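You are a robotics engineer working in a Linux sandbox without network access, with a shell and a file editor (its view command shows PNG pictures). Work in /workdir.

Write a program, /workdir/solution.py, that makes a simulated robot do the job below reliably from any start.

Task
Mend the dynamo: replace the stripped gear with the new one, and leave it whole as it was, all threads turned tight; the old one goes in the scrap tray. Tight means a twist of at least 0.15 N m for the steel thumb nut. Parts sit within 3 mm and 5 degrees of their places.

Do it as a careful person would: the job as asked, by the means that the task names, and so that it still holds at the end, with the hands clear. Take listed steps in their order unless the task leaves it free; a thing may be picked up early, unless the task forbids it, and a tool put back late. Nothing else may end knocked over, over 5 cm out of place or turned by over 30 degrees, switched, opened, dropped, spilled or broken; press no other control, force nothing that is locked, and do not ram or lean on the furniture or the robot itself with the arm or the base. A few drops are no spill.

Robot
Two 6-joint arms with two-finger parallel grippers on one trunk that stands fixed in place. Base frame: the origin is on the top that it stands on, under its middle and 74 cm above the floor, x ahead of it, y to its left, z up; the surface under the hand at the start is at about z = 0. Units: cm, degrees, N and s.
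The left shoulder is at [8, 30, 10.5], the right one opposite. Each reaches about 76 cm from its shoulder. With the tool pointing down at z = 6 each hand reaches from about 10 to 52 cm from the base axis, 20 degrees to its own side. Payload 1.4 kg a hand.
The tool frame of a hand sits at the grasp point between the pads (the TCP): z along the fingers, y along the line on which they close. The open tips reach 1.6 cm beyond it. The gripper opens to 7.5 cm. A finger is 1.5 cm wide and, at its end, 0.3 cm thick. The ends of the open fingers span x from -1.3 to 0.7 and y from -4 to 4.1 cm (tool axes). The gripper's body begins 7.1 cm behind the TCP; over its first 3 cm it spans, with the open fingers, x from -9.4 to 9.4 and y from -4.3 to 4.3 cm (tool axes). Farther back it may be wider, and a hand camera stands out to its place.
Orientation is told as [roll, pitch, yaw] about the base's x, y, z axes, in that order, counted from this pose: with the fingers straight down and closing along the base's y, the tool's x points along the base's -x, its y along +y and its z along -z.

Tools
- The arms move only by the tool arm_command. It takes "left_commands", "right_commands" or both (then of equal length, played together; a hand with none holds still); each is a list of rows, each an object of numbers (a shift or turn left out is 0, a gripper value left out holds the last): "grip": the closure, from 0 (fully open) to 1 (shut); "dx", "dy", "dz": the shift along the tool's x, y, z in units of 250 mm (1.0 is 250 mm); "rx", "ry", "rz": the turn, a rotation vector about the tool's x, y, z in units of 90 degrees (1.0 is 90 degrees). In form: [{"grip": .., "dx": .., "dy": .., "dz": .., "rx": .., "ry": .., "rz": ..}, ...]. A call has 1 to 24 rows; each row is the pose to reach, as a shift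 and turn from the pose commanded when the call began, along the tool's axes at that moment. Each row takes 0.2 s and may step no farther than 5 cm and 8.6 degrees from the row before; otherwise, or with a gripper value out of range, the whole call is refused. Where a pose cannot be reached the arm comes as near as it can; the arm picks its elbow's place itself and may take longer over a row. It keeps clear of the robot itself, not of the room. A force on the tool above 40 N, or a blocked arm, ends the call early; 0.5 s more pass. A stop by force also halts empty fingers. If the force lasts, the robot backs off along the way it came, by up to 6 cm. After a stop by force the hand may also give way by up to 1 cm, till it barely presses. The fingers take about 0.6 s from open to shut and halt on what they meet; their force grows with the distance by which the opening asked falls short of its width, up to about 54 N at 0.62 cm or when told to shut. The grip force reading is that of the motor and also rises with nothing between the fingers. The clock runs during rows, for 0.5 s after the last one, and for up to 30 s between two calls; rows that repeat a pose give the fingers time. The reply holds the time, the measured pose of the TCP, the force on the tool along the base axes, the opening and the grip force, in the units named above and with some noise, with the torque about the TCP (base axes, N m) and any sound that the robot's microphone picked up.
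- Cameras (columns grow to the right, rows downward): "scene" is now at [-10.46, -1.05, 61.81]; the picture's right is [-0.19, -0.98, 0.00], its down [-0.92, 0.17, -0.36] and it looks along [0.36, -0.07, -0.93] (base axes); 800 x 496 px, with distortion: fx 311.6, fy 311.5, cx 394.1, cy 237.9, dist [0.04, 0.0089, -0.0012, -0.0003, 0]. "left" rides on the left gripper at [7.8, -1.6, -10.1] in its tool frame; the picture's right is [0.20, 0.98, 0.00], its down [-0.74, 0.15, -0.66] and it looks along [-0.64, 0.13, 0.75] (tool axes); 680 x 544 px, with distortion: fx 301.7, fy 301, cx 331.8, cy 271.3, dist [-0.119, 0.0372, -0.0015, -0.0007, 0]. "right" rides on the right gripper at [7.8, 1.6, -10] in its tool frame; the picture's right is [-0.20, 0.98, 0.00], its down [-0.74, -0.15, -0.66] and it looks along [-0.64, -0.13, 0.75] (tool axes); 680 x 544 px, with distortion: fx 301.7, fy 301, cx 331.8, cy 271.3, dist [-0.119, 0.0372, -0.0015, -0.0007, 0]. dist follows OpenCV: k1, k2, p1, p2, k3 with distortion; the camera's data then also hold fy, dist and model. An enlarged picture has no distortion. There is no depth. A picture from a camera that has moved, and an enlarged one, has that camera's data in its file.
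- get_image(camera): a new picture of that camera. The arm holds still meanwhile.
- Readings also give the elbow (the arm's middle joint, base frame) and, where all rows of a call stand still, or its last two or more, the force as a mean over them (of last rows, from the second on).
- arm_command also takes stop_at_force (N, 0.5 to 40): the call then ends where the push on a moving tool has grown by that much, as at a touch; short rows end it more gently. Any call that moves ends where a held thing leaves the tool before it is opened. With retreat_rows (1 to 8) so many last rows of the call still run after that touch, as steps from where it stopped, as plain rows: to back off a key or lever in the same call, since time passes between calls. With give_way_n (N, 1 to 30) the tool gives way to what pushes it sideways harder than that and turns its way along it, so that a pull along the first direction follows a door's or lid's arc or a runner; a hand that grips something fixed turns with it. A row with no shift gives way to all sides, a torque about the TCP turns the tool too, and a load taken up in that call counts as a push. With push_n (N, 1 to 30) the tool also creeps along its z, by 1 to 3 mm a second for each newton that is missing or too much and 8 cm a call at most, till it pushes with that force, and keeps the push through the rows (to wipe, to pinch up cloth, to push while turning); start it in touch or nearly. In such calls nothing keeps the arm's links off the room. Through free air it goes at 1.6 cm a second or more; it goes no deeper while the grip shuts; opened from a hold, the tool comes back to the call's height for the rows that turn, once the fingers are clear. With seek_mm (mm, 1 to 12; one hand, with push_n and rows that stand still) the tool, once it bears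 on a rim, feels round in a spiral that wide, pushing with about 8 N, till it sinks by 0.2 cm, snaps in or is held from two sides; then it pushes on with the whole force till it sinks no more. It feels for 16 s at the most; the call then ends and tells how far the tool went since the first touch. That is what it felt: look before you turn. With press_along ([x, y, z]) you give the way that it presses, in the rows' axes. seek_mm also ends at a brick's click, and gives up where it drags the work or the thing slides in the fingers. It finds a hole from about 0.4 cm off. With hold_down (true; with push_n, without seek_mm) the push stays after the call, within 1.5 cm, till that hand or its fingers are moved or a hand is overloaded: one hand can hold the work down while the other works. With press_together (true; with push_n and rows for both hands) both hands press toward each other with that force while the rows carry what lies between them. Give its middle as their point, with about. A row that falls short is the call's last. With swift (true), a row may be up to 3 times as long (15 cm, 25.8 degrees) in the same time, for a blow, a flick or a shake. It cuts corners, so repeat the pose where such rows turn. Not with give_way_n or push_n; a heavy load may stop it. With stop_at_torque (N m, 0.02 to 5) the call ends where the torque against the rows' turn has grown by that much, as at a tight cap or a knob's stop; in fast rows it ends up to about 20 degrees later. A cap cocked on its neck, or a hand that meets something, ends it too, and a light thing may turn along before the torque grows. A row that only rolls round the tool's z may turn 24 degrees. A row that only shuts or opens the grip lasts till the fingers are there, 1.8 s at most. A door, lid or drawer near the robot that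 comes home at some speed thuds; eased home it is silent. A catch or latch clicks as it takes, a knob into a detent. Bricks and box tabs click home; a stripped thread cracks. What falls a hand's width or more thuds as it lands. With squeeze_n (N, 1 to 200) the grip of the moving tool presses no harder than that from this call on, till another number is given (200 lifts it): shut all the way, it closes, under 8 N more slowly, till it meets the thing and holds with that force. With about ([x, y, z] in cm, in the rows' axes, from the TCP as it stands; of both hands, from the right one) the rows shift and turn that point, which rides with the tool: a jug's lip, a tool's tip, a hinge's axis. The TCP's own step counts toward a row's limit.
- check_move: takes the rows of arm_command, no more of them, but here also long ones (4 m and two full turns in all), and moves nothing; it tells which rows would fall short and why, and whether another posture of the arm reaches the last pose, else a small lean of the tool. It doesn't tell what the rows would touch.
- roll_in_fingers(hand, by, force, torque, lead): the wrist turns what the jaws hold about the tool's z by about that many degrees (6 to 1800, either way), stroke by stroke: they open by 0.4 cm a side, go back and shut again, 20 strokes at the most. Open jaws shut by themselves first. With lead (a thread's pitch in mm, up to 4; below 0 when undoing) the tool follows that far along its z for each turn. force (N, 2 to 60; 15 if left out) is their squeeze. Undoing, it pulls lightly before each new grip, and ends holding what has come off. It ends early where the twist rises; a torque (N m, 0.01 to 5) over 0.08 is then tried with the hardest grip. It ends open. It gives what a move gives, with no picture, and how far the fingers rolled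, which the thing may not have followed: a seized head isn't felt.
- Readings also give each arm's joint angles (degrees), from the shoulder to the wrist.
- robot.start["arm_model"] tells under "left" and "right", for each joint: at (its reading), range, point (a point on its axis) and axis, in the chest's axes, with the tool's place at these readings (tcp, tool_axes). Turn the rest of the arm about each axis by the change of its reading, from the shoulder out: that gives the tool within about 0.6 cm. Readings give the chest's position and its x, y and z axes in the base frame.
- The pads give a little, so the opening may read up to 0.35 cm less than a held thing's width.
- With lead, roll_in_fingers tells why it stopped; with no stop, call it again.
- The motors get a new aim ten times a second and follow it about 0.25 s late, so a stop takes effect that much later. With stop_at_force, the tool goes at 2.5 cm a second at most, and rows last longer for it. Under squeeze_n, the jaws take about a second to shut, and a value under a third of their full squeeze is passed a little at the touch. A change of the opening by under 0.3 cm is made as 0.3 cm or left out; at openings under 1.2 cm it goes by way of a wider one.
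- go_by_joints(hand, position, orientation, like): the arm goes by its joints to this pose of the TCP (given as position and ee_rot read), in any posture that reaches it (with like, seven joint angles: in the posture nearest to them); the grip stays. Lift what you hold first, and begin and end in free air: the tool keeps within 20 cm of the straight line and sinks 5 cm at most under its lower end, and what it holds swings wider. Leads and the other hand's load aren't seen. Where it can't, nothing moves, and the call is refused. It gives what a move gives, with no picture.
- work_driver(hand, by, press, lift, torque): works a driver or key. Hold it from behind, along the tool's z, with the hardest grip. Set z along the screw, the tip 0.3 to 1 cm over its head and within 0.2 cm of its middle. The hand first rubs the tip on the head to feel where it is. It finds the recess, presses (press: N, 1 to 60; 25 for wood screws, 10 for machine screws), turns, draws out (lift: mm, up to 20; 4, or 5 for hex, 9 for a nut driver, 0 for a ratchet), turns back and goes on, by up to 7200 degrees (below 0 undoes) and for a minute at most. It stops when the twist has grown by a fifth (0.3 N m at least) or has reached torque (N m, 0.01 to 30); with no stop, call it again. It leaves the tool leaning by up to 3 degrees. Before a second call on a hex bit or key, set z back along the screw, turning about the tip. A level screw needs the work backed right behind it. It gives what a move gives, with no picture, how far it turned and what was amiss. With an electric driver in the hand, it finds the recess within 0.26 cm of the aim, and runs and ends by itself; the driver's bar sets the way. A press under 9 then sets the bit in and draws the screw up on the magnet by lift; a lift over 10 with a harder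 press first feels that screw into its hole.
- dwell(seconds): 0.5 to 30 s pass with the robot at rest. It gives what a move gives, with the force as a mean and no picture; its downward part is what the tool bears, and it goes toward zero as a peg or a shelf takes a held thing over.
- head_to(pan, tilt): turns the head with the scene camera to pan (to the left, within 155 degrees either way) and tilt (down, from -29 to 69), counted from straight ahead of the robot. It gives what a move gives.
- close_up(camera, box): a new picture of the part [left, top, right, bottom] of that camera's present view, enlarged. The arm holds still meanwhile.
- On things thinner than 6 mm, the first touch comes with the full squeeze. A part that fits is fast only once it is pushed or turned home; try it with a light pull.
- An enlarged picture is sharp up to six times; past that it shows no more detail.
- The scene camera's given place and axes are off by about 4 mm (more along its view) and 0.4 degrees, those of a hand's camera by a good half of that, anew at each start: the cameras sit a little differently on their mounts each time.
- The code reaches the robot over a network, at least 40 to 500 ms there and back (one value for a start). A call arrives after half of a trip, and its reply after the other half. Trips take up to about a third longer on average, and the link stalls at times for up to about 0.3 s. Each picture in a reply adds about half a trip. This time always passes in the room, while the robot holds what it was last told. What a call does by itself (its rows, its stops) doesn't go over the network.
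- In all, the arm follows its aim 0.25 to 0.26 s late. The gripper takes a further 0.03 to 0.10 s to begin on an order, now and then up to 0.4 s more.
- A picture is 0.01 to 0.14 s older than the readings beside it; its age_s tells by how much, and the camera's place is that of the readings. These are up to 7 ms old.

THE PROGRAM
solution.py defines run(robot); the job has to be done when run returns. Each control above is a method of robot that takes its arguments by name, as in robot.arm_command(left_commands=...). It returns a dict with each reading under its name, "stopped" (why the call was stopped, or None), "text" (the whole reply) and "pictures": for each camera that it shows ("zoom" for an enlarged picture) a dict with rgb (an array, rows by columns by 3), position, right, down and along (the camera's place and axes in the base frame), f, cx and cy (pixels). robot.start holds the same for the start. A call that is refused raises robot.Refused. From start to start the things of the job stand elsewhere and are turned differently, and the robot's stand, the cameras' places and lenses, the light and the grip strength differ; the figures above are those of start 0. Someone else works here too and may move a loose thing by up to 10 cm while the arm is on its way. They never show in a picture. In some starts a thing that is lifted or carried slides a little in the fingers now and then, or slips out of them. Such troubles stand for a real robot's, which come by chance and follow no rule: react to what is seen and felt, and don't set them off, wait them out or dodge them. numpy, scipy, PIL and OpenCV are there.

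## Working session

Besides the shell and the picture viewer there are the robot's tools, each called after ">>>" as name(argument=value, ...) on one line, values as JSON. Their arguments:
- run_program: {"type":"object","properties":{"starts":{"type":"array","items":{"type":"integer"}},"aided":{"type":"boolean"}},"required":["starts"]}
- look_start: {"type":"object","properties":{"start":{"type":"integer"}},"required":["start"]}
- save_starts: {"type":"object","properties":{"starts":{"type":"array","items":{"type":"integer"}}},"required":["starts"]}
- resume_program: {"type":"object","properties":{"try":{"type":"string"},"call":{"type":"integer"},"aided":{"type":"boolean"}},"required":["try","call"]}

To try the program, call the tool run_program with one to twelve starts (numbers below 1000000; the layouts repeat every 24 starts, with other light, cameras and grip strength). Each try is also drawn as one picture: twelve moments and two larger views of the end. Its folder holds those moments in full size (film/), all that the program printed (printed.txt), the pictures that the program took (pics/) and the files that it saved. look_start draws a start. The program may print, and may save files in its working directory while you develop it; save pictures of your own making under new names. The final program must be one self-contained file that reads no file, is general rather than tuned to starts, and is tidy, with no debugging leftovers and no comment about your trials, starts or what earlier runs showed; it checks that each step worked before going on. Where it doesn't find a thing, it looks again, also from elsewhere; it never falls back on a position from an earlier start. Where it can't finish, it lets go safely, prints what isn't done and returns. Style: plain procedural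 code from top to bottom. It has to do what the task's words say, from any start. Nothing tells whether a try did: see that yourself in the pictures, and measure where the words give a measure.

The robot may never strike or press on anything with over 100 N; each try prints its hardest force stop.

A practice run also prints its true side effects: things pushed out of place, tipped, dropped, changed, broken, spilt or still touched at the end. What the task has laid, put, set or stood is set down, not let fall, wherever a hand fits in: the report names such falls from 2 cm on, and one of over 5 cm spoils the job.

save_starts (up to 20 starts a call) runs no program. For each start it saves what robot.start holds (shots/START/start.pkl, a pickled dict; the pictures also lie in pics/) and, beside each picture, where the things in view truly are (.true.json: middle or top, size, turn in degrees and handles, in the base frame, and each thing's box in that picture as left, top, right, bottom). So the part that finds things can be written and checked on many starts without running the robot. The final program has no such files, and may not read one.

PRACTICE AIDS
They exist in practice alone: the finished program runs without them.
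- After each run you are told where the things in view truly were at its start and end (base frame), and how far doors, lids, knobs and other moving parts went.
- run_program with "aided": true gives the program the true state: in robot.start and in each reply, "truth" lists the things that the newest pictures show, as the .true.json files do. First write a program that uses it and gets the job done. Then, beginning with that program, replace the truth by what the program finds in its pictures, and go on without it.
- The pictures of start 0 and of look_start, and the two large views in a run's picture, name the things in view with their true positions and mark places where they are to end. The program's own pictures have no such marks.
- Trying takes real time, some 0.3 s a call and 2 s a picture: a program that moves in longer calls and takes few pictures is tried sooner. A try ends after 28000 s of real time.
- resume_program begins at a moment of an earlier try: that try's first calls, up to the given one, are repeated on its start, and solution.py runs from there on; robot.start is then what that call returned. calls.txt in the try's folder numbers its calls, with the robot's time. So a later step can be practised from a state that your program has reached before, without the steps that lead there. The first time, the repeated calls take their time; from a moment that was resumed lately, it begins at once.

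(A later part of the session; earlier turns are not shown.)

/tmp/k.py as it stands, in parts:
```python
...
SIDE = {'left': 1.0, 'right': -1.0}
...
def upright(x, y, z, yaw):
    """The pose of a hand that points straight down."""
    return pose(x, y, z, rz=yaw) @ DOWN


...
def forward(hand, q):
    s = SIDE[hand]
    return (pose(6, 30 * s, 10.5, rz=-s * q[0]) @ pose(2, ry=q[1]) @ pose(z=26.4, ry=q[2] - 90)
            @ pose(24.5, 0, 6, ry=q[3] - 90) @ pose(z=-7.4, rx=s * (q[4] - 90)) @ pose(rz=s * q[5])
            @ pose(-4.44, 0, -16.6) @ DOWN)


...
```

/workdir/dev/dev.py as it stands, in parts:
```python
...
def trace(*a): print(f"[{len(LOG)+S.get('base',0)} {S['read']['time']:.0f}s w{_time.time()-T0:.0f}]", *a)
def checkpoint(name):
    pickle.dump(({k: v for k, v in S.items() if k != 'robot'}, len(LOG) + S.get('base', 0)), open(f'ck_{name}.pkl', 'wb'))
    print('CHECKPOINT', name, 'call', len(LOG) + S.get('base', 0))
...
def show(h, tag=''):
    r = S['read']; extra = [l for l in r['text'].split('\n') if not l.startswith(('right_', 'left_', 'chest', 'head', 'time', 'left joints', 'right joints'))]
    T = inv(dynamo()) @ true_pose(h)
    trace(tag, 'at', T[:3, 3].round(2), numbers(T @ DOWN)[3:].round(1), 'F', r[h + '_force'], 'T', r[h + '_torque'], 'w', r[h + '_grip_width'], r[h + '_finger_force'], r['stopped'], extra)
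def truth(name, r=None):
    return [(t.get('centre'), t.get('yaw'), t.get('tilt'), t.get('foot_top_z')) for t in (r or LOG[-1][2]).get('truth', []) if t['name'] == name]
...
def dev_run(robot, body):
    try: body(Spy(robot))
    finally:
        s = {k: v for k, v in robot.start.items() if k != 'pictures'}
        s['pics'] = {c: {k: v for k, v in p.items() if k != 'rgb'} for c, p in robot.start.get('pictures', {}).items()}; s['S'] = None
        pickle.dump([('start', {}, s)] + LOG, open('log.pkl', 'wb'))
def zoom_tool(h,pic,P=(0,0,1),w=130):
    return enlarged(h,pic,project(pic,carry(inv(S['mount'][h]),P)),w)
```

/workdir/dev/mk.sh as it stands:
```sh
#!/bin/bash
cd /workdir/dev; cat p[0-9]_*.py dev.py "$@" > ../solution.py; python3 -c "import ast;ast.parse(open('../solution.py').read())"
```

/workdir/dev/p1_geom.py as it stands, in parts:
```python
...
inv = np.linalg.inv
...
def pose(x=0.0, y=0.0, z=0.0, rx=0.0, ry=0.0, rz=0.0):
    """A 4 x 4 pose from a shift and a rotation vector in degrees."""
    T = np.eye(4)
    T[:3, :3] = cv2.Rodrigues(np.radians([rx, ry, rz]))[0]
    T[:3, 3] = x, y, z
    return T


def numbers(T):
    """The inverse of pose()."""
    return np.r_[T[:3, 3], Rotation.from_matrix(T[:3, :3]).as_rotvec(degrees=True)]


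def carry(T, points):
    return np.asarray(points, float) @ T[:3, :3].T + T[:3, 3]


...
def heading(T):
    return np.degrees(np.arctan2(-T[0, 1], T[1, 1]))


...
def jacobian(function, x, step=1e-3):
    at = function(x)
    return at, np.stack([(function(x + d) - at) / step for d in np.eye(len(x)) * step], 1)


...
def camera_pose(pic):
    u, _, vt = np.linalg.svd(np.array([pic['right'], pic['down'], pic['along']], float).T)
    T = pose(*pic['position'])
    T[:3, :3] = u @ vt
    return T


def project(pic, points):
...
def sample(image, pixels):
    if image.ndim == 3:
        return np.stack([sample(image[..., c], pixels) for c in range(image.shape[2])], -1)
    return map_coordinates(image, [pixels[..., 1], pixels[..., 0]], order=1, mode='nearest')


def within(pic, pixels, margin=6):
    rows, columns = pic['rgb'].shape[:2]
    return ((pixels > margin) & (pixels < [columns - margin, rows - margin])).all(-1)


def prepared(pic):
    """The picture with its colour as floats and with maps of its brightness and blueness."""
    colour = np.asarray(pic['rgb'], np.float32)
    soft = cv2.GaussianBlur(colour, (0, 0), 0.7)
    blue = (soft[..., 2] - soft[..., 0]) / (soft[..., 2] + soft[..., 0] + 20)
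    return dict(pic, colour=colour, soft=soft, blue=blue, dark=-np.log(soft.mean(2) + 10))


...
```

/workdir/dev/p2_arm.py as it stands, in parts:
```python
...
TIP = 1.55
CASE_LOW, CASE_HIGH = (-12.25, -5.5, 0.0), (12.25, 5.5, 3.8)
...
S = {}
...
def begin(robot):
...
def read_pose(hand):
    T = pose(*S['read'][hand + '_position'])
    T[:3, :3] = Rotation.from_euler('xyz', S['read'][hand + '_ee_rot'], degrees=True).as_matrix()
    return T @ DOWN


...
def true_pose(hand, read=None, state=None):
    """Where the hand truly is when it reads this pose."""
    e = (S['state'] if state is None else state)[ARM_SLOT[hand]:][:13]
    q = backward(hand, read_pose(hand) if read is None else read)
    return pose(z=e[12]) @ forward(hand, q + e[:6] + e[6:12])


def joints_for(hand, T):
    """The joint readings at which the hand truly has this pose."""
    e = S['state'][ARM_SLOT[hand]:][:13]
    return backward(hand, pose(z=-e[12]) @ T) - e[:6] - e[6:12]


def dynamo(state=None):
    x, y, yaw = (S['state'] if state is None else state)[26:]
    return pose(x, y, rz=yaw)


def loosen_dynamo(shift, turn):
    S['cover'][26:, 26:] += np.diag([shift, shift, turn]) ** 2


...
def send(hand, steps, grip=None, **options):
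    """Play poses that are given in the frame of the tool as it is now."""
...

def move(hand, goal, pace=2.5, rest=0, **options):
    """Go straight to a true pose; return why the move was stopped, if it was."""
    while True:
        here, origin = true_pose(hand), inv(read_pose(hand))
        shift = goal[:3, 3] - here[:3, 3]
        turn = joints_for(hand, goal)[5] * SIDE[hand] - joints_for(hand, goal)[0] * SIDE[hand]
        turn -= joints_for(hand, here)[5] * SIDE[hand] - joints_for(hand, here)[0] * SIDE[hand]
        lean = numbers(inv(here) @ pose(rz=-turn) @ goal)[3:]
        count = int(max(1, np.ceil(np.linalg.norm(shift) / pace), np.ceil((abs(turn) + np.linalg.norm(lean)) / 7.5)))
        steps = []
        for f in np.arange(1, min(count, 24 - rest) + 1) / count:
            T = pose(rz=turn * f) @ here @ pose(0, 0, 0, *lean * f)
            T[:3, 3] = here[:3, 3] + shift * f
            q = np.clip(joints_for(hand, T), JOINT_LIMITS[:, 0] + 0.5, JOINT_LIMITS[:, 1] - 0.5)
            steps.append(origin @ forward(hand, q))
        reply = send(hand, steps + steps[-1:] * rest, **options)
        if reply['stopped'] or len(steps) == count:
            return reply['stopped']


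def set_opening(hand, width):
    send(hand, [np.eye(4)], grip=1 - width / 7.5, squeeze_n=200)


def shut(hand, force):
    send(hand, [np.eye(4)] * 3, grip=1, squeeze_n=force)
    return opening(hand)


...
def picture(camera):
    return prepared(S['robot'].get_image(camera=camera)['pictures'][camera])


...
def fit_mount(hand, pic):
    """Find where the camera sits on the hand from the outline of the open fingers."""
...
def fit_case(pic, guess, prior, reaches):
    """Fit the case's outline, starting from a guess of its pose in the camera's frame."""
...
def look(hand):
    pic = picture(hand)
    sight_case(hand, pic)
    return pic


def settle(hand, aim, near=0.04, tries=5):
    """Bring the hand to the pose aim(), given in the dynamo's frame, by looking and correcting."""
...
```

View /tmp/a.png

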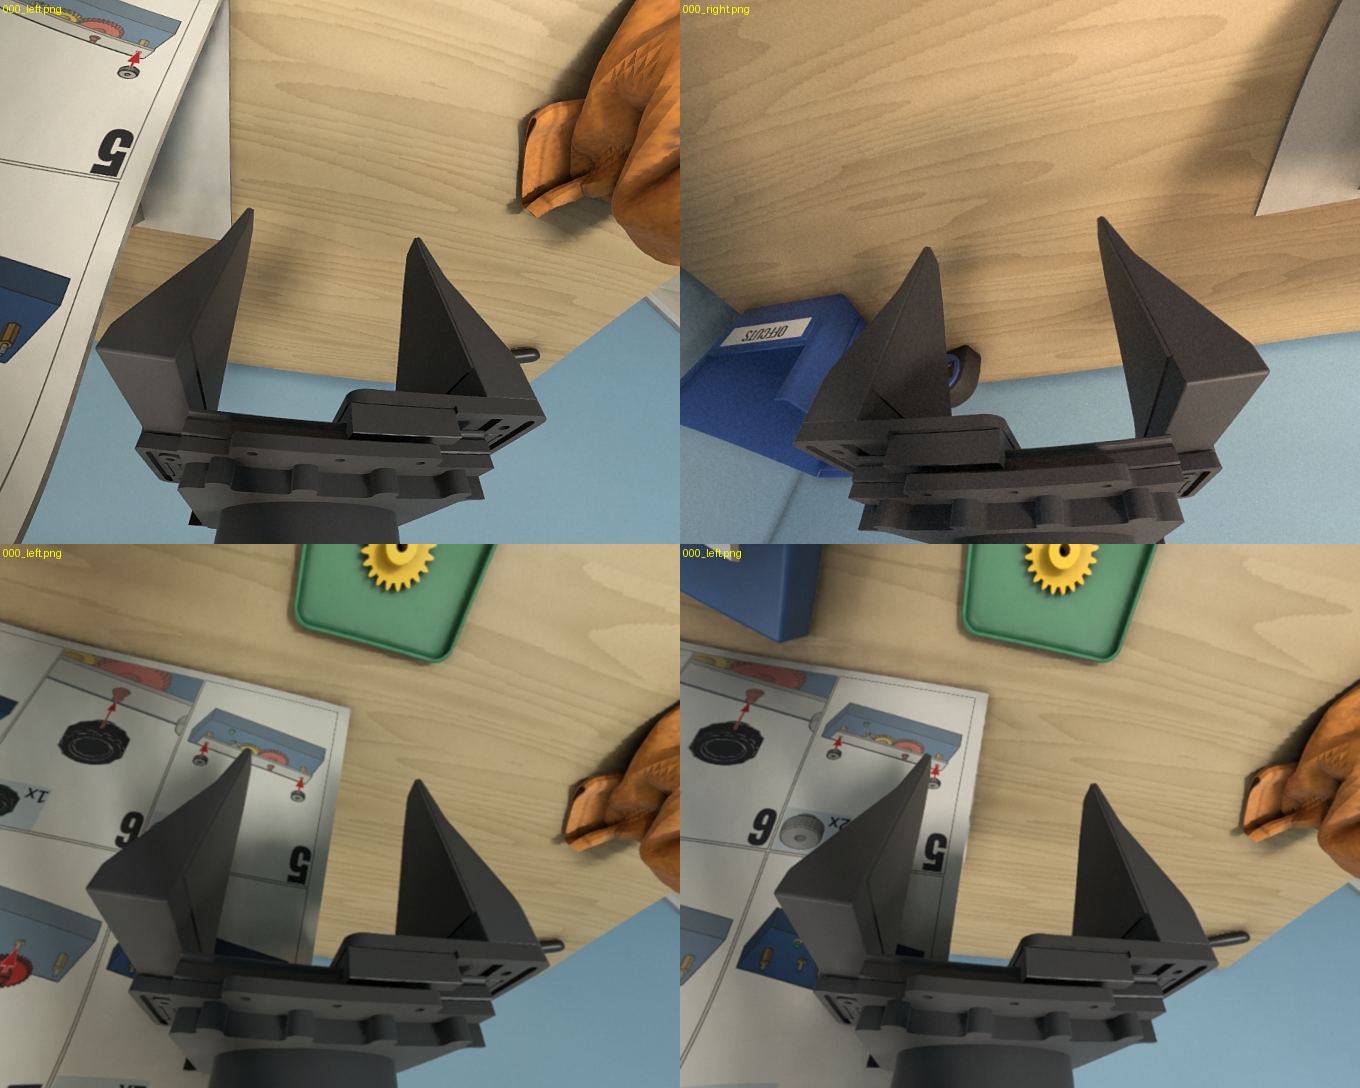

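```bash
cd /workdir/dev; cat > p3_find.py <<'E'


# ---------------------------------------------------------------- finding things

def plan_view(pic, camera, z, low, high, step):
    """The picture as seen from above on the level z: its grid of places, their colours and which are in view."""
    grid = np.stack(np.meshgrid(np.arange(low[0], high[0], step), np.arange(low[1], high[1], step), [z], indexing='ij'), -1)[:, :, 0]
    local = carry(inv(camera), grid)
    pixels = project(pic, local)
    seen = within(pic, pixels, 2) & (local[..., 2] > 0.55 * np.linalg.norm(local, axis=-1))
    if 'hidden' in pic:
        seen &= sample(pic['hidden'], pixels) < 0.5
    return grid, sample(pic['soft'], pixels), seen


def contrast(a, b):
    return (a - b) / (a + b + 20)


def is_blue(colour):
    return contrast(colour[..., 2], colour[..., 0]) > 0.14


def is_red(colour):
    return (contrast(colour[..., 0], colour[..., 1]) > 0.27) & (contrast(colour[..., 1], colour[..., 2]) < 0.15)


def is_yellow(colour):
    return (contrast(colour[..., 1], colour[..., 2]) > 0.32) & (contrast(colour[..., 0], colour[..., 1]) < 0.2)


def best_place(values, step, size, weights, yaws):
    """The place and turn at which a pattern weights(u, v) fits a plan view best, and how well."""
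    u, v = np.meshgrid(*[np.arange(-round(size / step), round(size / step) + 1) * step] * 2, indexing='ij')
    best = (-np.inf, None, None)
    for yaw in yaws:
        c, s = np.cos(np.radians(yaw)), np.sin(np.radians(yaw))
        kernel = weights(c * u + s * v, c * v - s * u).astype(np.float32)
        score = cv2.filter2D(values.astype(np.float32), -1, kernel, borderType=cv2.BORDER_CONSTANT)
        if score.max() > best[0]:
            best = (score.max(), np.unravel_index(score.argmax(), score.shape), yaw)
    return best


def share(mask):
    return mask / mask.sum()


def case_pattern(u, v):
    beyond = np.maximum(np.abs(u) - 12.25, np.abs(v) - 5.5)
    return share((beyond < 0) & (beyond > -1.5)) - 0.7 * share((beyond > 0.3) & (beyond < 2.5))


def spot_dynamo(pic):
    """The dynamo's x, y and heading from a picture of the scene camera, or None."""
    camera = camera_pose(pic)
    grid, colour, seen = plan_view(pic, camera, CASE_HIGH[2], (-5, -30), (45, 40), 0.3)
    score, index, yaw = best_place(is_blue(colour) & seen, 0.3, 17, case_pattern, np.arange(-180, 0, 3))
    if score < 0.35:
        return None
    guess = pose(*grid[index][:2], rz=yaw)
    J = jacobian(lambda x: numbers(inv(camera) @ pose(*x) @ guess @ inv(inv(camera) @ guess)), np.zeros(6))[1]
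    lever = jacobian(lambda x: numbers(guess @ pose(*x) @ inv(guess)), np.zeros(6))[1]
    spread = J @ lever @ np.diag([1.5, 1.5, 0.1, 0.1, 0.1, 4.0]) ** 2 @ (J @ lever).T
    x, _, count = fit_case(pic, inv(camera) @ guess, inv(spread), (10, 6, 3, 3))
    found = camera @ pose(*x) @ inv(camera) @ guess
    red = [is_red(sample(pic['soft'], project(pic, carry(inv(camera) @ found, ring(2.6, 4.6) + [u, 0, 0])))).sum() for u in (-3.5, 3.5)]
    return np.r_[found[:2, 3], heading(found) + (180 if red[1] > red[0] + 3 else 0)], score, count, red


def ring(radius, z=0.0, count=72):
    a = np.arange(count) * 2 * np.pi / count
    return np.stack([radius * np.cos(a), radius * np.sin(a), np.full(count, z)], 1)


def disc_pattern(radius, rim):
    return lambda u, v: share(np.hypot(u, v) < radius) - share(np.abs(np.hypot(u, v) - radius - rim) < rim / 2)
E
cat > t6.py <<'E'
exec(open('/workdir/dev/p1_geom.py').read()); exec(open('/workdir/dev/p2_arm.py').read()); exec(open('/workdir/dev/p3_find.py').read())
import pickle,json,time
np.set_printoptions(linewidth=200, suppress=True, precision=2)
for s in range(20):
    st=pickle.load(open(f'/workdir/shots/{s}/start.pkl','rb')); pic=prepared(st['pictures']['scene'])
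    T={t['name']:t for t in json.load(open(f'/workdir/shots/{s}/pics/000_scene.true.json'))['things']}
    t0=time.time(); r=spot_dynamo(pic); c=T['dynamo case']
    cam=camera_pose(pic)
    g,col,seen=plan_view(pic,cam,1.5,(0,-45),(45,20),0.3); sc,i,_=best_place(is_red(col)&seen,0.3,11,disc_pattern(5.5,2.5),[0]); e1=g[i][:2]-T['scrap tray']['centre'][:2]
    g,col,seen=plan_view(pic,cam,1.0,(0,0),(45,55),0.2); sc2,i,_=best_place(is_yellow(col)&seen,0.2,5,disc_pattern(2,1),[0]); e2=g[i][:2]-T['new gear']['centre'][:2]
    print(s,r[0]-[*c['centre'][:2],c['yaw']],round(r[1],2),r[2:],'scrap',round(sc,2),e1,'gear',round(sc2,2),e2,round(time.time()-t0,1))
E
python3 t6.py
```

```text
0 [ 0.36  0.01 -0.34] 0.74 (96, [np.int64(27), np.int64(0)]) scrap 0.8 [ 0.5 -0.2] gear 1.0 [ 0.2 -0.2] 0.2
1 [ 0.38 -0.15  0.17] 0.77 (98, [np.int64(27), np.int64(0)]) scrap 0.8 [ 0.3 -0.3] gear 1.0 [ 0.2 -0.2] 0.2
2 [-0.73  0.09  0.26] 0.73 (82, [np.int64(27), np.int64(0)]) scrap 0.83 [-0.8  0.2] gear 1.0 [-1.  -0.2] 0.2
3 [ 0.02 -0.1   0.4 ] 0.79 (86, [np.int64(25), np.int64(0)]) scrap 0.78 [ 0. -1.] gear 1.0 [-0.2  0. ] 0.2
4 [-0.5  -0.21 -0.16] 0.75 (97, [np.int64(27), np.int64(0)]) scrap 0.81 [-0.7 -0.3] gear 1.0 [-0.8 -0.4] 0.2
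5 [-0.26  0.65  0.24] 0.79 (98, [np.int64(27), np.int64(0)]) scrap 0.82 [-0.1  0.4] gear 1.0 [-0.6  0.6] 0.2
6 [-0.26 -0.19  0.01] 0.73 (75, [np.int64(28), np.int64(0)]) scrap 0.83 [-0.4  0.1] gear 1.0 [-0.4 -0.4] 0.2
7 [-0.   -0.34 -0.07] 0.78 (99, [np.int64(27), np.int64(0)]) scrap 0.8 [ 0.1 -0.5] gear 1.0 [-0.2 -0.4] 0.2
8 [-0.36 -0.21  0.15] 0.81 (84, [np.int64(26), np.int64(0)]) scrap 0.8 [-0.3 -0.5] gear 1.0 [-0.6 -0.4] 0.2
9 [ 0.33 -0.01  0.16] 0.82 (79, [np.int64(25), np.int64(0)]) scrap 0.79 [ 0.3 -0.2] gear 1.0 [ 0.2 -0.2] 0.2
10 [-0.32  0.34  0.47] 0.79 (107, [np.int64(27), np.int64(0)]) scrap 0.81 [-0.3  0.6] gear 1.0 [-0.6  0.2] 0.2
11 [0.2  0.49 0.08] 0.79 (104, [np.int64(26), np.int64(0)]) scrap 0.81 [0.  0.4] gear 1.0 [0.2 0.4] 0.2
12 [-0.15  0.2   0.27] 0.77 (97, [np.int64(27), np.int64(0)]) scrap 0.81 [-0.3  0.2] gear 1.0 [-0.2  0.2] 0.2
13 [0.48 0.05 0.49] 0.74 (76, [np.int64(27), np.int64(0)]) scrap 0.81 [0.6 0.2] gear 1.0 [ 0.  -0.2] 0.2
14 [-0.46 -0.13 -0.21] 0.78 (75, [np.int64(27), np.int64(0)]) scrap 0.81 [-0.7 -0.2] gear 1.0 [-0.8 -0.4] 0.2
15 [ 0.5   0.19 -0.52] 0.82 (104, [np.int64(25), np.int64(0)]) scrap 0.8 [ 0.3 -0.1] gear 1.0 [0.6 0.2] 0.2
16 [ 1.02  0.34 -0.19] 0.76 (98, [np.int64(27), np.int64(0)]) scrap 0.8 [1.1 0.1] gear 0.99 [1.  0.4] 0.2
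17 [ 0.15 -0.28 -0.51] 0.79 (98, [np.int64(27), np.int64(0)]) scrap 0.79 [ 0.1 -0.6] gear 1.0 [ 0.2 -0.2] 0.2
18 [-0.16 -0.42 -0.12] 0.74 (77, [np.int64(27), np.int64(0)]) scrap 0.82 [-0.3 -0.5] gear 1.0 [-0.4 -0.6] 0.2
19 [0.19 0.03 0.6 ] 0.8 (105, [np.int64(25), np.int64(0)]) scrap 0.8 [-0.2 -0.1] gear 1.0 [-0.2 -0.4] 0.2
```

```bash
cd /workdir/dev; cat > e8.py <<'E'
def body(robot):
    begin(robot)
    for h,goal in (('left',upright(18,14,13,-60)),('right',upright(20,-4,12,50))):
        move(h,upright(21,30*SIDE[h],13,0)); move(h,goal,rest=1)
        for ax in range(3):
            T0=read_pose(h); cum=0; out=[]
            for d in [0.05]*4+[-0.05]*6+[0.02]*3+[0,0]+[-0.2,0.2,0.1,-0.1]:
                v=np.zeros(3); v[ax]=d; cum+=d
                send(h,[pose(*v)]*2)
                m=numbers(inv(T0)@read_pose(h)); out.append((round(cum,2),round(m[ax],2),round(float(np.linalg.norm(np.delete(m[:3],ax))),2)))
            print(h,ax,' '.join(f'{a:.2f}>{b:.2f}({c:.2f})' for a,b,c in out))
        move(h,upright(21,30*SIDE[h],13,0))
def run(robot): dev_run(robot,body)
E
./mk.sh e8.py
```

```text
(no output)
```

>>> run_program(starts=[0], aided=true)

```text
start 0: the program ran to its end; ended at 167 s after 120 calls; force stops 0; side effects: none; picture: runs/011_start0/film.png
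truly, at the start (base frame, cm): dynamo case middle [19.1, 4.2, 3.6], turned -77.0 degrees; large gear middle [18.4, 7.7, 5.7], turned -77.0 degrees; new gear middle [21.0, 31.0, 1.3], turned 90.0 degrees; cover bar middle [19.1, 4.2, 6.2], turned -77.0 degrees; steel thumb nut middle [16.9, 14.0, 7.2], turned -77.0 degrees; steel thumb nut middle [21.3, -5.5, 7.2], turned -77.0 degrees; hand knob middle [18.4, 7.7, 7.8], turned -77.0 degrees; stripped gear middle [19.6, 2.8, 4.9], turned -68.0 degrees; scrap tray inside top [21.4, -21.1, 0.4], turned -90.0 degrees; spares tray middle [21.0, 31.0, 0.6], turned -90.0 degrees; scrap tray middle [21.4, -21.1, 1.2], turned -90.0 degrees; dynamo leaflet middle [39.5, 0.1, 13.3], turned -91.0 degrees; tape measure middle [65.0, -43.0, 3.3], turned -70.0 degrees; offcut bin middle [62.0, -58.0, 6.3], turned -90.0 degrees; orange t-shirt middle [28.9, 64.7, 3.1], its own corners (two of the hem, then the upper outer ends) [[32.1, 65.8, 0.9], [29.5, 66.5, 0.1], [23.1, 73.3, 0.1], [31.6, 54.7, 0.2]], the middle of its top edge [24.5, 63.0, 0.2], 21% lying open; magnifying glass middle [63.0, 66.0, 0.9], turned -65.0 degrees
truly, at the end (base frame, cm): dynamo case middle [19.1, 4.2, 3.6], turned -77.0 degrees; large gear middle [18.4, 7.7, 5.7], turned -77.0 degrees; new gear middle [21.0, 31.0, 1.3], turned 90.0 degrees; cover bar middle [19.1, 4.2, 6.2], turned -77.0 degrees; steel thumb nut middle [16.9, 14.0, 7.2], turned -77.0 degrees; steel thumb nut middle [21.3, -5.5, 7.2], turned -77.0 degrees; hand knob middle [18.4, 7.7, 7.8], turned -77.0 degrees; stripped gear middle [19.6, 2.8, 4.9], turned -68.0 degrees; scrap tray inside top [21.4, -21.1, 0.4], turned -90.0 degrees; spares tray middle [21.0, 31.0, 0.6],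 turned -90.0 degrees; scrap tray middle [21.4, -21.1, 1.2], turned -90.0 degrees; dynamo leaflet middle [39.5, 0.1, 13.3], turned -91.0 degrees; orange t-shirt middle [28.9, 64.7, 3.1], its own corners (two of the hem, then the upper outer ends) [[32.1, 65.8, 0.9], [29.5, 66.5, 0.1], [23.1, 73.3, 0.1], [31.6, 54.7, 0.2]], the middle of its top edge [24.5, 63.0, 0.2], 21% lying open
left 0 0.05>0.00(0.04) 0.10>0.05(0.05) 0.15>0.05(0.05) 0.20>0.12(0.11) 0.15>0.12(0.09) 0.10>0.12(0.09) 0.05>-0.05(0.11) 0.00>-0.06(0.11) -0.05>-0.17(0.13) -0.10>-0.16(0.13) -0.08>-0.16(0.13) -0.06>-0.16(0.12) -0.04>-0.16(0.12) -0.04>-0.16(0.12) -0.04>-0.16(0.12) -0.24>-0.27(0.11) -0.04>-0.14(0.09) 0.06>-0.02(0.10) -0.04>-0.06(0.14)
left 1 0.05>0.01(0.01) 0.10>0.01(0.01) 0.15>0.13(0.01) 0.20>0.17(0.03) 0.15>0.15(0.03) 0.10>0.11(0.05) 0.05>0.04(0.03) 0.00>-0.01(0.02) -0.05>-0.08(0.04) -0.10>-0.12(0.01) -0.08>-0.12(0.01) -0.06>-0.12(0.01) -0.04>-0.05(0.03) -0.04>-0.04(0.03) -0.04>-0.05(0.04) -0.24>-0.28(0.04) -0.04>-0.14(0.05) 0.06>-0.02(0.05) -0.04>-0.06(0.05)
left 2 0.05>0.00(0.01) 0.10>0.09(0.00) 0.15>0.09(0.01) 0.20>0.19(0.03) 0.15>0.20(0.04) 0.10>0.11(0.09) 0.05>0.11(0.09) 0.00>0.04(0.10) -0.05>0.04(0.10) -0.10>-0.02(0.05) -0.08>-0.02(0.05) -0.06>-0.01(0.05) -0.04>-0.01(0.05) -0.04>-0.01(0.05) -0.04>-0.01(0.05) -0.24>-0.17(0.07) -0.04>-0.11(0.08) 0.06>0.03(0.03) -0.04>0.03(0.02)
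right 0 0.05>-0.00(0.00) 0.10>0.07(0.05) 0.15>0.07(0.05) 0.20>0.07(0.05) 0.15>0.08(0.05) 0.10>0.08(0.05) 0.05>0.05(0.02) 0.00>0.05(0.02) -0.05>0.05(0.02) -0.10>-0.11(0.02) -0.08>-0.11(0.02) -0.06>-0.08(0.02) -0.04>-0.08(0.02) -0.04>-0.06(0.02) -0.04>-0.06(0.01) -0.24>-0.23(0.01) -0.04>-0.02(0.04) 0.06>0.07(0.06) -0.04>0.05(0.07)
right 1 0.05>-0.00(0.02) 0.10>0.03(0.06) 0.15>0.11(0.02) 0.20>0.11(0.02) 0.15>0.10(0.02) 0.10>0.04(0.02) 0.05>0.04(0.02) 0.00>-0.00(0.07) -0.05>-0.10(0.04) -0.10>-0.10(0.04) -0.08>-0.10(0.05) -0.06>-0.10(0.05) -0.04>-0.10(0.05) -0.04>-0.10(0.05) -0.04>-0.10(0.05) -0.24>-0.27(0.09) -0.04>-0.11(0.11) 0.06>-0.05(0.10) -0.04>-0.07(0.09)
right 2 0.05>0.00(0.00) 0.10>0.07(0.04) 0.15>0.07(0.04) 0.20>0.16(0.06) 0.15>0.16(0.06) 0.10>0.16(0.07) 0.05>0.11(0.08) 0.00>0.07(0.06) -0.05>0.02(0.04) -0.10>-0.03(0.06) -0.08>-0.03(0.06) -0.06>-0.03(0.06) -0.04>-0.02(0.06) -0.04>-0.03(0.07) -0.04>-0.03(0.07) -0.24>-0.21(0.07) -0.04>-0.01(0.08) 0.06>0.02(0.02) -0.04>-0.06(0.04)
```

```bash
cd /workdir/dev; cat > e9.py <<'E'
def rows_of(steps):
    return [dict(zip(('dx','dy','dz','rx','ry','rz'),map(float,numbers(s)/[25,25,25,90,90,90]))) for s in steps]
def body(robot):
    begin(robot)
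    S['state'][26:]=spot_dynamo(prepared(robot.start['pictures']['scene']))[0]
    for h,u in (('left',-10),('right',10)):
        p=read_pose(h)[:3,3]
        move(h,upright(22,p[1],13,0))
        P=carry(dynamo(),[u,0,0]); sw=np.degrees(np.arctan2(P[1]-30*SIDE[h],P[0]-6))
        print(h,'nut',P.round(1),'swing',round(sw),'r',np.hypot(P[1]-30*SIDE[h],P[0]-6).round(1))
        a0=sw+SIDE[h]*60
        move(h,upright(P[0],P[1],12,a0)); show(h)
        for z in (8.4,):
          for sg in (1,-1):
            ys=[y for y in a0+sg*np.arange(0,200,10) if abs(y-sw)<135]
            r=robot.check_move(**{h+'_commands':rows_of([inv(read_pose(h))@upright(P[0],P[1],z,y) for y in ys])})
            print([int(y-sw) for y in ys]); print({k:v for k,v in r.items() if k not in('pictures',)})
        move(h,upright(22,30*SIDE[h],13,0))
def run(robot): dev_run(robot,body)
E
./mk.sh e9.py
```

```text
(no output)
```

>>> run_program(starts=[8,15,19])

```text
start 8: the program ran to its end; ended at 17 s after 10 calls; force stops 0; side effects: none; picture: runs/012_start8/film.png
truly, at the start (base frame, cm): dynamo case middle [16.3, 10.3, 3.6], turned -98.0 degrees; large gear middle [16.8, 13.8, 5.7], turned -98.0 degrees; new gear middle [21.0, 31.0, 1.3], turned 90.0 degrees; cover bar middle [16.3, 10.3, 6.2], turned -98.0 degrees; steel thumb nut middle [17.7, 20.2, 7.2], turned -98.0 degrees; steel thumb nut middle [14.9, 0.4, 7.2], turned -98.0 degrees; hand knob middle [16.8, 13.8, 7.8], turned -98.0 degrees; stripped gear middle [16.2, 8.8, 4.9], turned -89.0 degrees; scrap tray inside top [21.0, -17.5, 0.4], turned -90.0 degrees; spares tray middle [21.0, 31.0, 0.6], turned -90.0 degrees; scrap tray middle [21.0, -17.5, 1.2], turned -90.0 degrees; orange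 t-shirt middle [28.9, 64.7, 3.1], its own corners (two of the hem, then the upper outer ends) [[32.1, 65.8, 0.9], [29.5, 66.5, 0.1], [23.1, 73.3, 0.1], [31.6, 54.7, 0.2]], the middle of its top edge [24.5, 63.0, 0.2], 21% lying open; tape measure middle [65.0, -43.0, 3.3], turned -70.0 degrees; dynamo leaflet middle [39.7, 2.7, 13.3], turned -85.0 degrees; magnifying glass middle [63.0, 66.0, 0.9], turned -65.0 degrees; offcut bin middle [62.0, -58.0, 6.3], turned -90.0 degrees
truly, at the end (base frame, cm): dynamo case middle [16.3, 10.3, 3.6], turned -98.0 degrees; large gear middle [16.8, 13.8, 5.7], turned -98.0 degrees; new gear middle [21.0, 31.0, 1.3], turned 90.0 degrees; cover bar middle [16.3, 10.3, 6.2], turned -98.0 degrees; steel thumb nut middle [17.7, 20.2, 7.2], turned -98.0 degrees; steel thumb nut middle [14.9, 0.4, 7.2], turned -98.0 degrees; hand knob middle [16.8, 13.8, 7.8], turned -98.0 degrees; stripped gear middle [16.2, 8.8, 4.9], turned -89.0 degrees; scrap tray inside top [21.0, -17.5, 0.4], turned -90.0 degrees; spares tray middle [21.0, 31.0, 0.6], turned -90.0 degrees; scrap tray middle [21.0, -17.5, 1.2], turned -90.0 degrees; dynamo leaflet middle [39.7, 2.7, 13.3], turned -85.0 degrees; orange t-shirt middle [28.9, 64.7, 3.1], its own corners (two of the hem, then the upper outer ends) [[32.1, 65.8, 0.9], [29.5, 66.5, 0.1], [23.1, 73.3, 0.1], [31.6, 54.7, 0.2]], the middle of its top edge [24.5, 63.0, 0.2], 21% lying open
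left nut [17.3 20.   0. ] swing -42 r 15.1
[2 5s w4]  at [-9.99 -0.25 11.99] [  0.2   0.3 115.8] F [-1.3, 1.4, 0.3] T [0.04, 0.03, -0.09] w 7.5 0.0 None []
[60, 70, 80, 90, 100, 110, 120, 130]
{'stopped': None, 'text': 'every row is in reach', 'every row is in reach': ''}
[60, 50, 40, 30, 20, 10, 0, -10, -20, -30, -40, -50, -60, -70, -80, -90, -100, -110, -120, -130]
{'stopped': None, 'text': "left hand would fall short: row 20 (row 20: the arm would meet the robot's body; short by 0.0 cm and 99.0 degrees; another posture of the arm reaches the last pose)", 'left hand would fall short': "row 20 (row 20: the arm would meet the robot's body; short by 0.0 cm and 99.0 degrees; another posture of the arm reaches the last pose)"}
right nut [14.6  0.2  0. ] swing 74 r 31.4
[7 13s w12]  at [ 9.97 -0.02 12.11] [  0.1   0.2 112.1] F [-1.6, -4.2, -2.1] T [0.06, 0.01, 0.01] w 7.5 0.0 None []
[-60, -50, -40, -30, -20, -10, 0, 10, 20, 30, 40, 50, 59, 69, 79, 89, 99, 109, 119, 130]
{'stopped': None, 'text': 'right hand would fall short: row 20 (row 20: joint 6 at its end (1 is at the shoulder); short by 0.3 cm and 105.0 degrees; no clear posture reaches the last pose from here; it does with the tool turned by [6.0, -14.0, 0.0] degrees about the base axes)', 'right hand would fall short': 'row 20 (row 20: joint 6 at its end (1 is at the shoulder); short by 0.3 cm and 105.0 degrees; no clear posture reaches the last pose from here; it does with the tool turned by [6.0, -14.0, 0.0] degrees about the base axes)'}
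[-60, -70, -80, -90, -100, -110, -120, -130]
{'stopped': None, 'text': 'right hand would fall short: row 8 (row 8: joint 6 at its end (1 is at the shoulder); short by 0.2 cm and 5.0 degrees; no clear posture reaches the last pose from here; it does with the tool turned by [3.0, 15.0, 0.0] degrees about the base axes)', 'right hand would fall short': 'row 8 (row 8: joint 6 at its end (1 is at the shoulder); short by 0.2 cm and 5.0 degrees; no clear posture reaches the last pose from here; it does with the tool turned by [3.0, 15.0, 0.0] degrees about the base axes)'}

start 15: the program ran to its end; ended at 15 s after 10 calls; force stops 0; side effects: none; picture: runs/012_start15/film.png
truly, at the start (base frame, cm): dynamo case middle [14.6, 8.0, 3.6], turned -93.0 degrees; large gear middle [14.8, 11.5, 5.7], turned -93.0 degrees; new gear middle [21.0, 36.0, 1.3], turned 90.0 degrees; cover bar middle [14.6, 8.0, 6.2], turned -93.0 degrees; steel thumb nut middle [15.2, 17.9, 7.2], turned -93.0 degrees; steel thumb nut middle [14.1, -2.0, 7.2], turned -93.0 degrees; hand knob middle [14.8, 11.5, 7.8], turned -93.0 degrees; stripped gear middle [14.7, 6.4, 4.9], turned -84.0 degrees; scrap tray inside top [21.0, -12.5, 0.4], turned -90.0 degrees; spares tray middle [21.0, 36.0, 0.6], turned -90.0 degrees; dynamo leaflet middle [40.1, 7.4, 13.3], turned -95.0 degrees; tape measure middle [65.0, -38.0, 3.3], turned -70.0 degrees; scrap tray middle [21.0, -12.5, 1.2], turned -90.0 degrees; offcut bin middle [62.0, -53.0, 6.3], turned -90.0 degrees; orange t-shirt middle [28.9, 69.7, 3.1], its own corners (two of the hem, then the upper outer ends) [[32.1, 70.8, 0.9], [29.5, 71.5, 0.1], [23.1, 78.3, 0.1], [31.6, 59.7, 0.2]], the middle of its top edge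 [24.5, 68.0, 0.2], 21% lying open
truly, at the end (base frame, cm): dynamo case middle [14.6, 8.0, 3.6], turned -93.0 degrees; large gear middle [14.8, 11.5, 5.7], turned -93.0 degrees; new gear middle [21.0, 36.0, 1.3], turned 90.0 degrees; cover bar middle [14.6, 8.0, 6.2], turned -93.0 degrees; steel thumb nut middle [15.2, 17.9, 7.2], turned -93.0 degrees; steel thumb nut middle [14.1, -2.0, 7.2], turned -93.0 degrees; hand knob middle [14.8, 11.5, 7.8], turned -93.0 degrees; stripped gear middle [14.7, 6.4, 4.9], turned -84.0 degrees; scrap tray inside top [21.0, -12.5, 0.4], turned -90.0 degrees; spares tray middle [21.0, 36.0, 0.6], turned -90.0 degrees; scrap tray middle [21.0, -12.5, 1.2], turned -90.0 degrees; dynamo leaflet middle [40.1, 7.4, 13.3], turned -95.0 degrees; orange t-shirt middle [28.9, 69.7, 3.1], its own corners (two of the hem, then the upper outer ends) [[32.1, 70.8, 0.9], [29.5, 71.5, 0.1], [23.1, 78.3, 0.1], [31.6, 59.7, 0.2]], the middle of its top edge [24.5, 68.0, 0.2], 21% lying open; tape measure middle [65.0, -38.0, 3.3], turned -70.0 degrees
left nut [15.7 18.2  0. ] swing -51 r 15.3
[2 4s w3]  at [-10.15  -0.3   12.01] [ -0.2   0.1 102.7] F [0.3, -1.0, -0.3] T [-0.03, 0.01, -0.07] w 7.5 0.1 None []
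[60, 70, 80, 90, 100, 110, 120, 130]
{'stopped': None, 'text': 'every row is in reach', 'every row is in reach': ''}
[60, 50, 40, 30, 20, 10, 0, -10, -20, -30, -40, -50, -60, -70, -80, -90, -100, -110, -120, -130]
{'stopped': None, 'text': "left hand would fall short: row 20 (row 20: the arm would meet the robot's body; short by 0.0 cm and 98.0 degrees; another posture of the arm reaches the last pose)", 'left hand would fall short': "row 20 (row 20: the arm would meet the robot's body; short by 0.0 cm and 98.0 degrees; another posture of the arm reaches the last pose)"}
right nut [14.5 -1.8  0. ] swing 73 r 29.5
[7 11s w10]  at [ 9.88 -0.1  12.14] [ -0.2   0.1 106.9] F [-1.1, -3.4, -2.2] T [-0.01, 0.02, 0.05] w 7.5 0.2 None []
[-60, -50, -40, -30, -20, -10, 0, 10, 20, 30, 40, 50, 59, 69, 79, 89, 99, 109, 119, 130]
{'stopped': None, 'text': 'right hand would fall short: row 20 (row 20: joint 6 at its end (1 is at the shoulder); short by 0.2 cm and 104.0 degrees; no clear posture reaches the last pose from here; it does with the tool turned by [6.0, -14.0, 0.0] degrees about the base axes)', 'right hand would fall short': 'row 20 (row 20: joint 6 at its end (1 is at the shoulder); short by 0.2 cm and 104.0 degrees; no clear posture reaches the last pose from here; it does with the tool turned by [6.0, -14.0, 0.0] degrees about the base axes)'}
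[-60, -70, -80, -90, -100, -110, -120, -130]
{'stopped': None, 'text': 'right hand would fall short: row 8 (row 8: joint 6 at its end (1 is at the shoulder); short by 0.1 cm and 5.0 degrees; no clear posture reaches the last pose from here; it does with the tool turned by [-8.0, 13.0, 0.0] degrees about the base axes)', 'right hand would fall short': 'row 8 (row 8: joint 6 at its end (1 is at the shoulder); short by 0.1 cm and 5.0 degrees; no clear posture reaches the last pose from here; it does with the tool turned by [-8.0, 13.0, 0.0] degrees about the base axes)'}

start 19: the program ran to its end; ended at 15 s after 10 calls; force stops 0; side effects: none; picture: runs/012_start19/film.png
truly, at the start (base frame, cm): dynamo case middle [12.7, 5.7, 3.6], turned -91.0 degrees; large gear middle [12.7, 9.2, 5.7], turned -91.0 degrees; new gear middle [21.0, 31.0, 1.3], turned 90.0 degrees; cover bar middle [12.7, 5.7, 6.2], turned -91.0 degrees; steel thumb nut middle [12.8, 15.7, 7.2], turned -91.0 degrees; steel thumb nut middle [12.6, -4.3, 7.2], turned -91.0 degrees; hand knob middle [12.7, 9.2, 7.8], turned -91.0 degrees; stripped gear middle [12.8, 4.2, 4.9], turned -82.0 degrees; scrap tray inside top [21.8, -20.6, 0.4], turned -93.0 degrees; spares tray middle [21.0, 31.0, 0.6], turned -90.0 degrees; scrap tray middle [21.8, -20.6, 1.2], turned -93.0 degrees; dynamo leaflet middle [40.1, 8.0, 13.3], turned -92.0 degrees; tape measure middle [65.0, -43.0, 3.3], turned -70.0 degrees; orange t-shirt middle [28.9, 64.7, 3.1], its own corners (two of the hem, then the upper outer ends) [[32.1, 65.8, 0.9], [29.5, 66.5, 0.1], [23.1, 73.3, 0.1], [31.6, 54.7, 0.2]], the middle of its top edge [24.5, 63.0, 0.2], 21% lying open; offcut bin middle [62.0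, -58.0, 6.3], turned -90.0 degrees
truly, at the end (base frame, cm): dynamo case middle [12.7, 5.7, 3.6], turned -91.0 degrees; large gear middle [12.7, 9.2, 5.7], turned -91.0 degrees; new gear middle [21.0, 31.0, 1.3], turned 90.0 degrees; cover bar middle [12.7, 5.7, 6.2], turned -91.0 degrees; steel thumb nut middle [12.8, 15.7, 7.2], turned -91.0 degrees; steel thumb nut middle [12.6, -4.3, 7.2], turned -91.0 degrees; hand knob middle [12.7, 9.2, 7.8], turned -91.0 degrees; stripped gear middle [12.8, 4.2, 4.9], turned -82.0 degrees; scrap tray inside top [21.8, -20.6, 0.4], turned -93.0 degrees; spares tray middle [21.0, 31.0, 0.6], turned -90.0 degrees; scrap tray middle [21.8, -20.6, 1.2], turned -93.0 degrees; dynamo leaflet middle [40.1, 8.0, 13.3], turned -92.0 degrees; orange t-shirt middle [28.9, 64.7, 3.1], its own corners (two of the hem, then the upper outer ends) [[32.1, 65.8, 0.9], [29.5, 66.5, 0.1], [23.1, 73.3, 0.1], [31.6, 54.7, 0.2]], the middle of its top edge [24.5, 63.0, 0.2], 21% lying open
left nut [13.  15.7  0. ] swing -64 r 15.9
[2 4s w4]  at [-10.03  -0.24  12.05] [ 0.1  0.2 86.2] F [-1.2, 1.2, -2.2] T [0.0, 0.0, -0.06] w 7.51 0.0 None []
[60, 70, 80, 90, 100, 110, 120, 130]
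{'stopped': None, 'text': 'every row is in reach', 'every row is in reach': ''}
[60, 50, 40, 30, 20, 10, 0, -10, -20, -30, -40, -50, -60, -70, -80, -90, -100, -110, -120, -130]
{'stopped': None, 'text': 'left hand would fall short: row 20 (row 20: joint 6 at its end (1 is at the shoulder); short by 0.2 cm and 97.0 degrees; another posture of the arm reaches the last pose)', 'left hand would fall short': 'row 20 (row 20: joint 6 at its end (1 is at the shoulder); short by 0.2 cm and 97.0 degrees; another posture of the arm reaches the last pose)'}
right nut [12.8 -4.3  0. ] swing 75 r 26.6
[7 11s w13]  at [10.05  0.02 12.02] [ -0.2   0.1 105.4] F [-1.5, -4.3, -2.0] T [0.04, -0.05, -0.02] w 7.51 0.0 None []
[-60, -50, -40, -30, -20, -10, 0, 10, 20, 30, 40, 50, 60, 70, 80, 90, 100, 110, 120, 130]
{'stopped': None, 'text': 'right hand would fall short: row 19, 20 (row 19: joint 6 at its end (1 is at the shoulder); short by 0.2 cm and 113.0 degrees; no clear posture reaches the last pose from here; it does with the tool turned by [6.0, -14.0, 0.0] degrees about the base axes)', 'right hand would fall short': 'row 19, 20 (row 19: joint 6 at its end (1 is at the shoulder); short by 0.2 cm and 113.0 degrees; no clear posture reaches the last pose from here; it does with the tool turned by [6.0, -14.0, 0.0] degrees about the base axes)'}
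[-60, -70, -80, -90, -100, -110, -120, -130]
{'stopped': None, 'text': 'right hand would fall short: row 8 (row 8: joint 6 at its end (1 is at the shoulder); short by 0.1 cm and 4.0 degrees; no clear posture reaches the last pose from here; it does with the tool turned by [-9.0, 12.0, 0.0] degrees about the base axes)', 'right hand would fall short': 'row 8 (row 8: joint 6 at its end (1 is at the shoulder); short by 0.1 cm and 4.0 degrees; no clear posture reaches the last pose from here; it does with the tool turned by [-9.0, 12.0, 0.0] degrees about the base axes)'}
```

```bash
cd /workdir/dev; python3 - <<'E'
s=open('p3_find.py').read()
a=s.index('def spot_dynamo'); b=s.index('def ring(')
s=s[:a]+'''def spot_dynamo(pic):
    """The dynamo's x, y and heading from a picture of the scene camera, or None."""
    grid, colour, seen = plan_view(pic, camera_pose(pic), CASE_HIGH[2], (-5, -30), (45, 40), 0.2)
    score, index, yaw = best_place(is_blue(colour) & seen, 0.2, 17, case_pattern, np.arange(-180, 0, 2))
    if score < 0.5:
        return None
    guess = inv(camera_pose(pic)) @ pose(*grid[index][:2], rz=yaw)
    J = jacobian(lambda x: numbers(guess @ pose(*x) @ inv(guess)), np.zeros(6))[1]
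    x, _, count = fit_case(pic, guess, inv(J @ np.diag([1.5, 1.5, 0.1, 0.1, 0.1, 4.0]) ** 2 @ J.T), (10, 6, 3, 3))
    found = camera_pose(pic) @ pose(*x) @ guess
    return np.r_[found[:2, 3], heading(found)] if count > 40 else None


'''+s[b:]
open('p3_find.py','w').write(s)
s=open('p2_arm.py').read()
s=s.replace("def move(hand, goal, pace=2.5, rest=0, **options):","def move(hand, goal, pace=2.5, spin=7.5, rest=0, **options):")
s=s.replace("(abs(turn) + np.linalg.norm(lean)) / 7.5)))","(abs(turn) + np.linalg.norm(lean)) / spin)))")
open('p2_arm.py','w').write(s)
E
cat > p4_job.py <<'E'


# ---------------------------------------------------------------- the job

STUD = {'left': -10.0, 'right': 10.0}
ALONG = {'left': 0.0, 'right': 180.0}
SHAFT = -3.5
TRAVEL = 12.5


def over(u, v, z, yaw):
    return dynamo() @ upright(u, v, z, yaw)


def rest_pose(hand):
    return upright(21, 30 * SIDE[hand], 13, 0)


def rise(hand, z=TRAVEL, **options):
    goal = true_pose(hand)
    goal[2, 3] = z
    return move(hand, goal, **options)


def yaw_at_roll(hand, place, roll):
    """The heading that the hand has over this place when its last joint reads roll."""
    yaw = heading(forward(hand, joints_for(hand, upright(*place, 0)) * [1, 1, 1, 1, 1, 0]))
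    for _ in range(12):
        yaw += np.clip(roll - SIDE[hand] * joints_for(hand, upright(*place, yaw))[5], -40, 40) * 0.8
    return yaw


def wake(hand):
    x, y, z = read_pose(hand)[:3, 3]
    move(hand, upright(22, y, max(z, 13), 0))
    move(hand, rest_pose(hand))
    trace('mount', fit_mount(hand, picture(hand)))
    for u, yaw in ((0.9, -20), (0.5, 25), (0.7, 0)):
        move(hand, over(u * STUD[hand], 0, TRAVEL + 0.5, ALONG[hand] + yaw))
        look(hand)
        show(hand)


def set_down(hand, goal):
    """Lower what is held till it stands; goal is the hand's pose when it does."""
    move(hand, pose(z=0.9) @ goal, pace=1.5)
    stopped = move(hand, pose(z=-0.35) @ goal, pace=0.12, stop_at_force=5)
    trace('set down', stopped, (true_pose(hand)[2, 3] - goal[2, 3]).round(2))


def stroke_ends(hand):
    place = carry(dynamo(), [STUD[hand], 0, 8.6])
    return [yaw_at_roll(hand, place, roll) - heading(dynamo()) for roll in (-111, 111)]


def undo_nut(hand):
    u, z = STUD[hand], 6.85 + TIP
    set_opening(hand, 4.6)
    first, last = stroke_ends(hand)
    trace('ends', first, last)
    move(hand, over(u, 0, 11, first), spin=15, swift=True)
    look(hand)
    for count in range(16):
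        move(hand, over(u, 0, z, first), pace=1.5, spin=16, swift=True, rest=1)
        settle(hand, upright(u, 0, z, first), near=0.1, tries=2)
        shut(hand, 25)
        show(hand, 'shut')
        z += 0.1 * (last - first) / 360
        move(hand, over(u, 0, z, last), spin=10.5, swift=True)
        show(hand, 'turned')
        if count >= 7:
            before = true_pose(hand)[2, 3]
            send(hand, [pose(z=-0.12), pose(z=-0.24), pose(z=-0.35)])
            show(hand, 'pulled')
            if true_pose(hand)[2, 3] - before > 0.2:
                return
            send(hand, [pose(z=0.35)])
        set_opening(hand, 4.6)
E
cat > e10.py <<'E'
def body(robot):
    begin(robot)
    S['state'][26:]=spot_dynamo(prepared(robot.start['pictures']['scene']))
    S['cover'][26:,26:]=np.diag([.7,.7,1])**2
    h='right'; wake(h); move(h,rest_pose(h))
    h='left'; wake(h)
    set_opening(h,6.2)
    aim=upright(SHAFT,0,7.3+TIP,0); move(h,over(SHAFT,0,11,0)); pic=look(h); zoom_tool(h,pic,(0,0,3),w=160); move(h,dynamo()@aim,pace=1); settle(h,aim,near=0.1,tries=2)
    shut(h,40); show(h); rise(h,10.5,pace=0.3); pic=look(h); zoom_tool(h,pic,w=180); rise(h); show(h); pic=look(h); zoom_tool(h,pic,(0,0,4),w=180)
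    move(h,upright(18,30,TRAVEL,0)); move(h,upright(15,47,TRAVEL,40)); picture(h)
    set_down(h,upright(15,47,0.6+TIP,40)); set_opening(h,6.5); rise(h,6); picture(h); rise(h); picture(h); print(truth('hand knob'))
    move(h,rest_pose(h))
    checkpoint('knob')
    for h in ('left','right'):
        undo_nut(h); u=STUD[h]
        print(truth('steel thumb nut'),truth('dynamo case'))
        rise(h,11,pace=0.5); loosen_dynamo(0.1,0.5)
        yaw=90
        move(h,over(u,3.7,11,yaw)); pic=look(h); zoom_tool(h,pic,w=113)
        set_down(h,over(u,3.7,4.2+TIP,yaw)); set_opening(h,4.6); rise(h,8); pic=look(h); zoom_tool(h,pic,(0,0,3),w=130); rise(h); look(h)
        print(truth('steel thumb nut'),truth('dynamo case'))
        move(h,rest_pose(h))
        checkpoint('nut_'+h)
def run(robot): dev_run(robot,body)
E
./mk.sh e10.py
```

```text
(no output)
```

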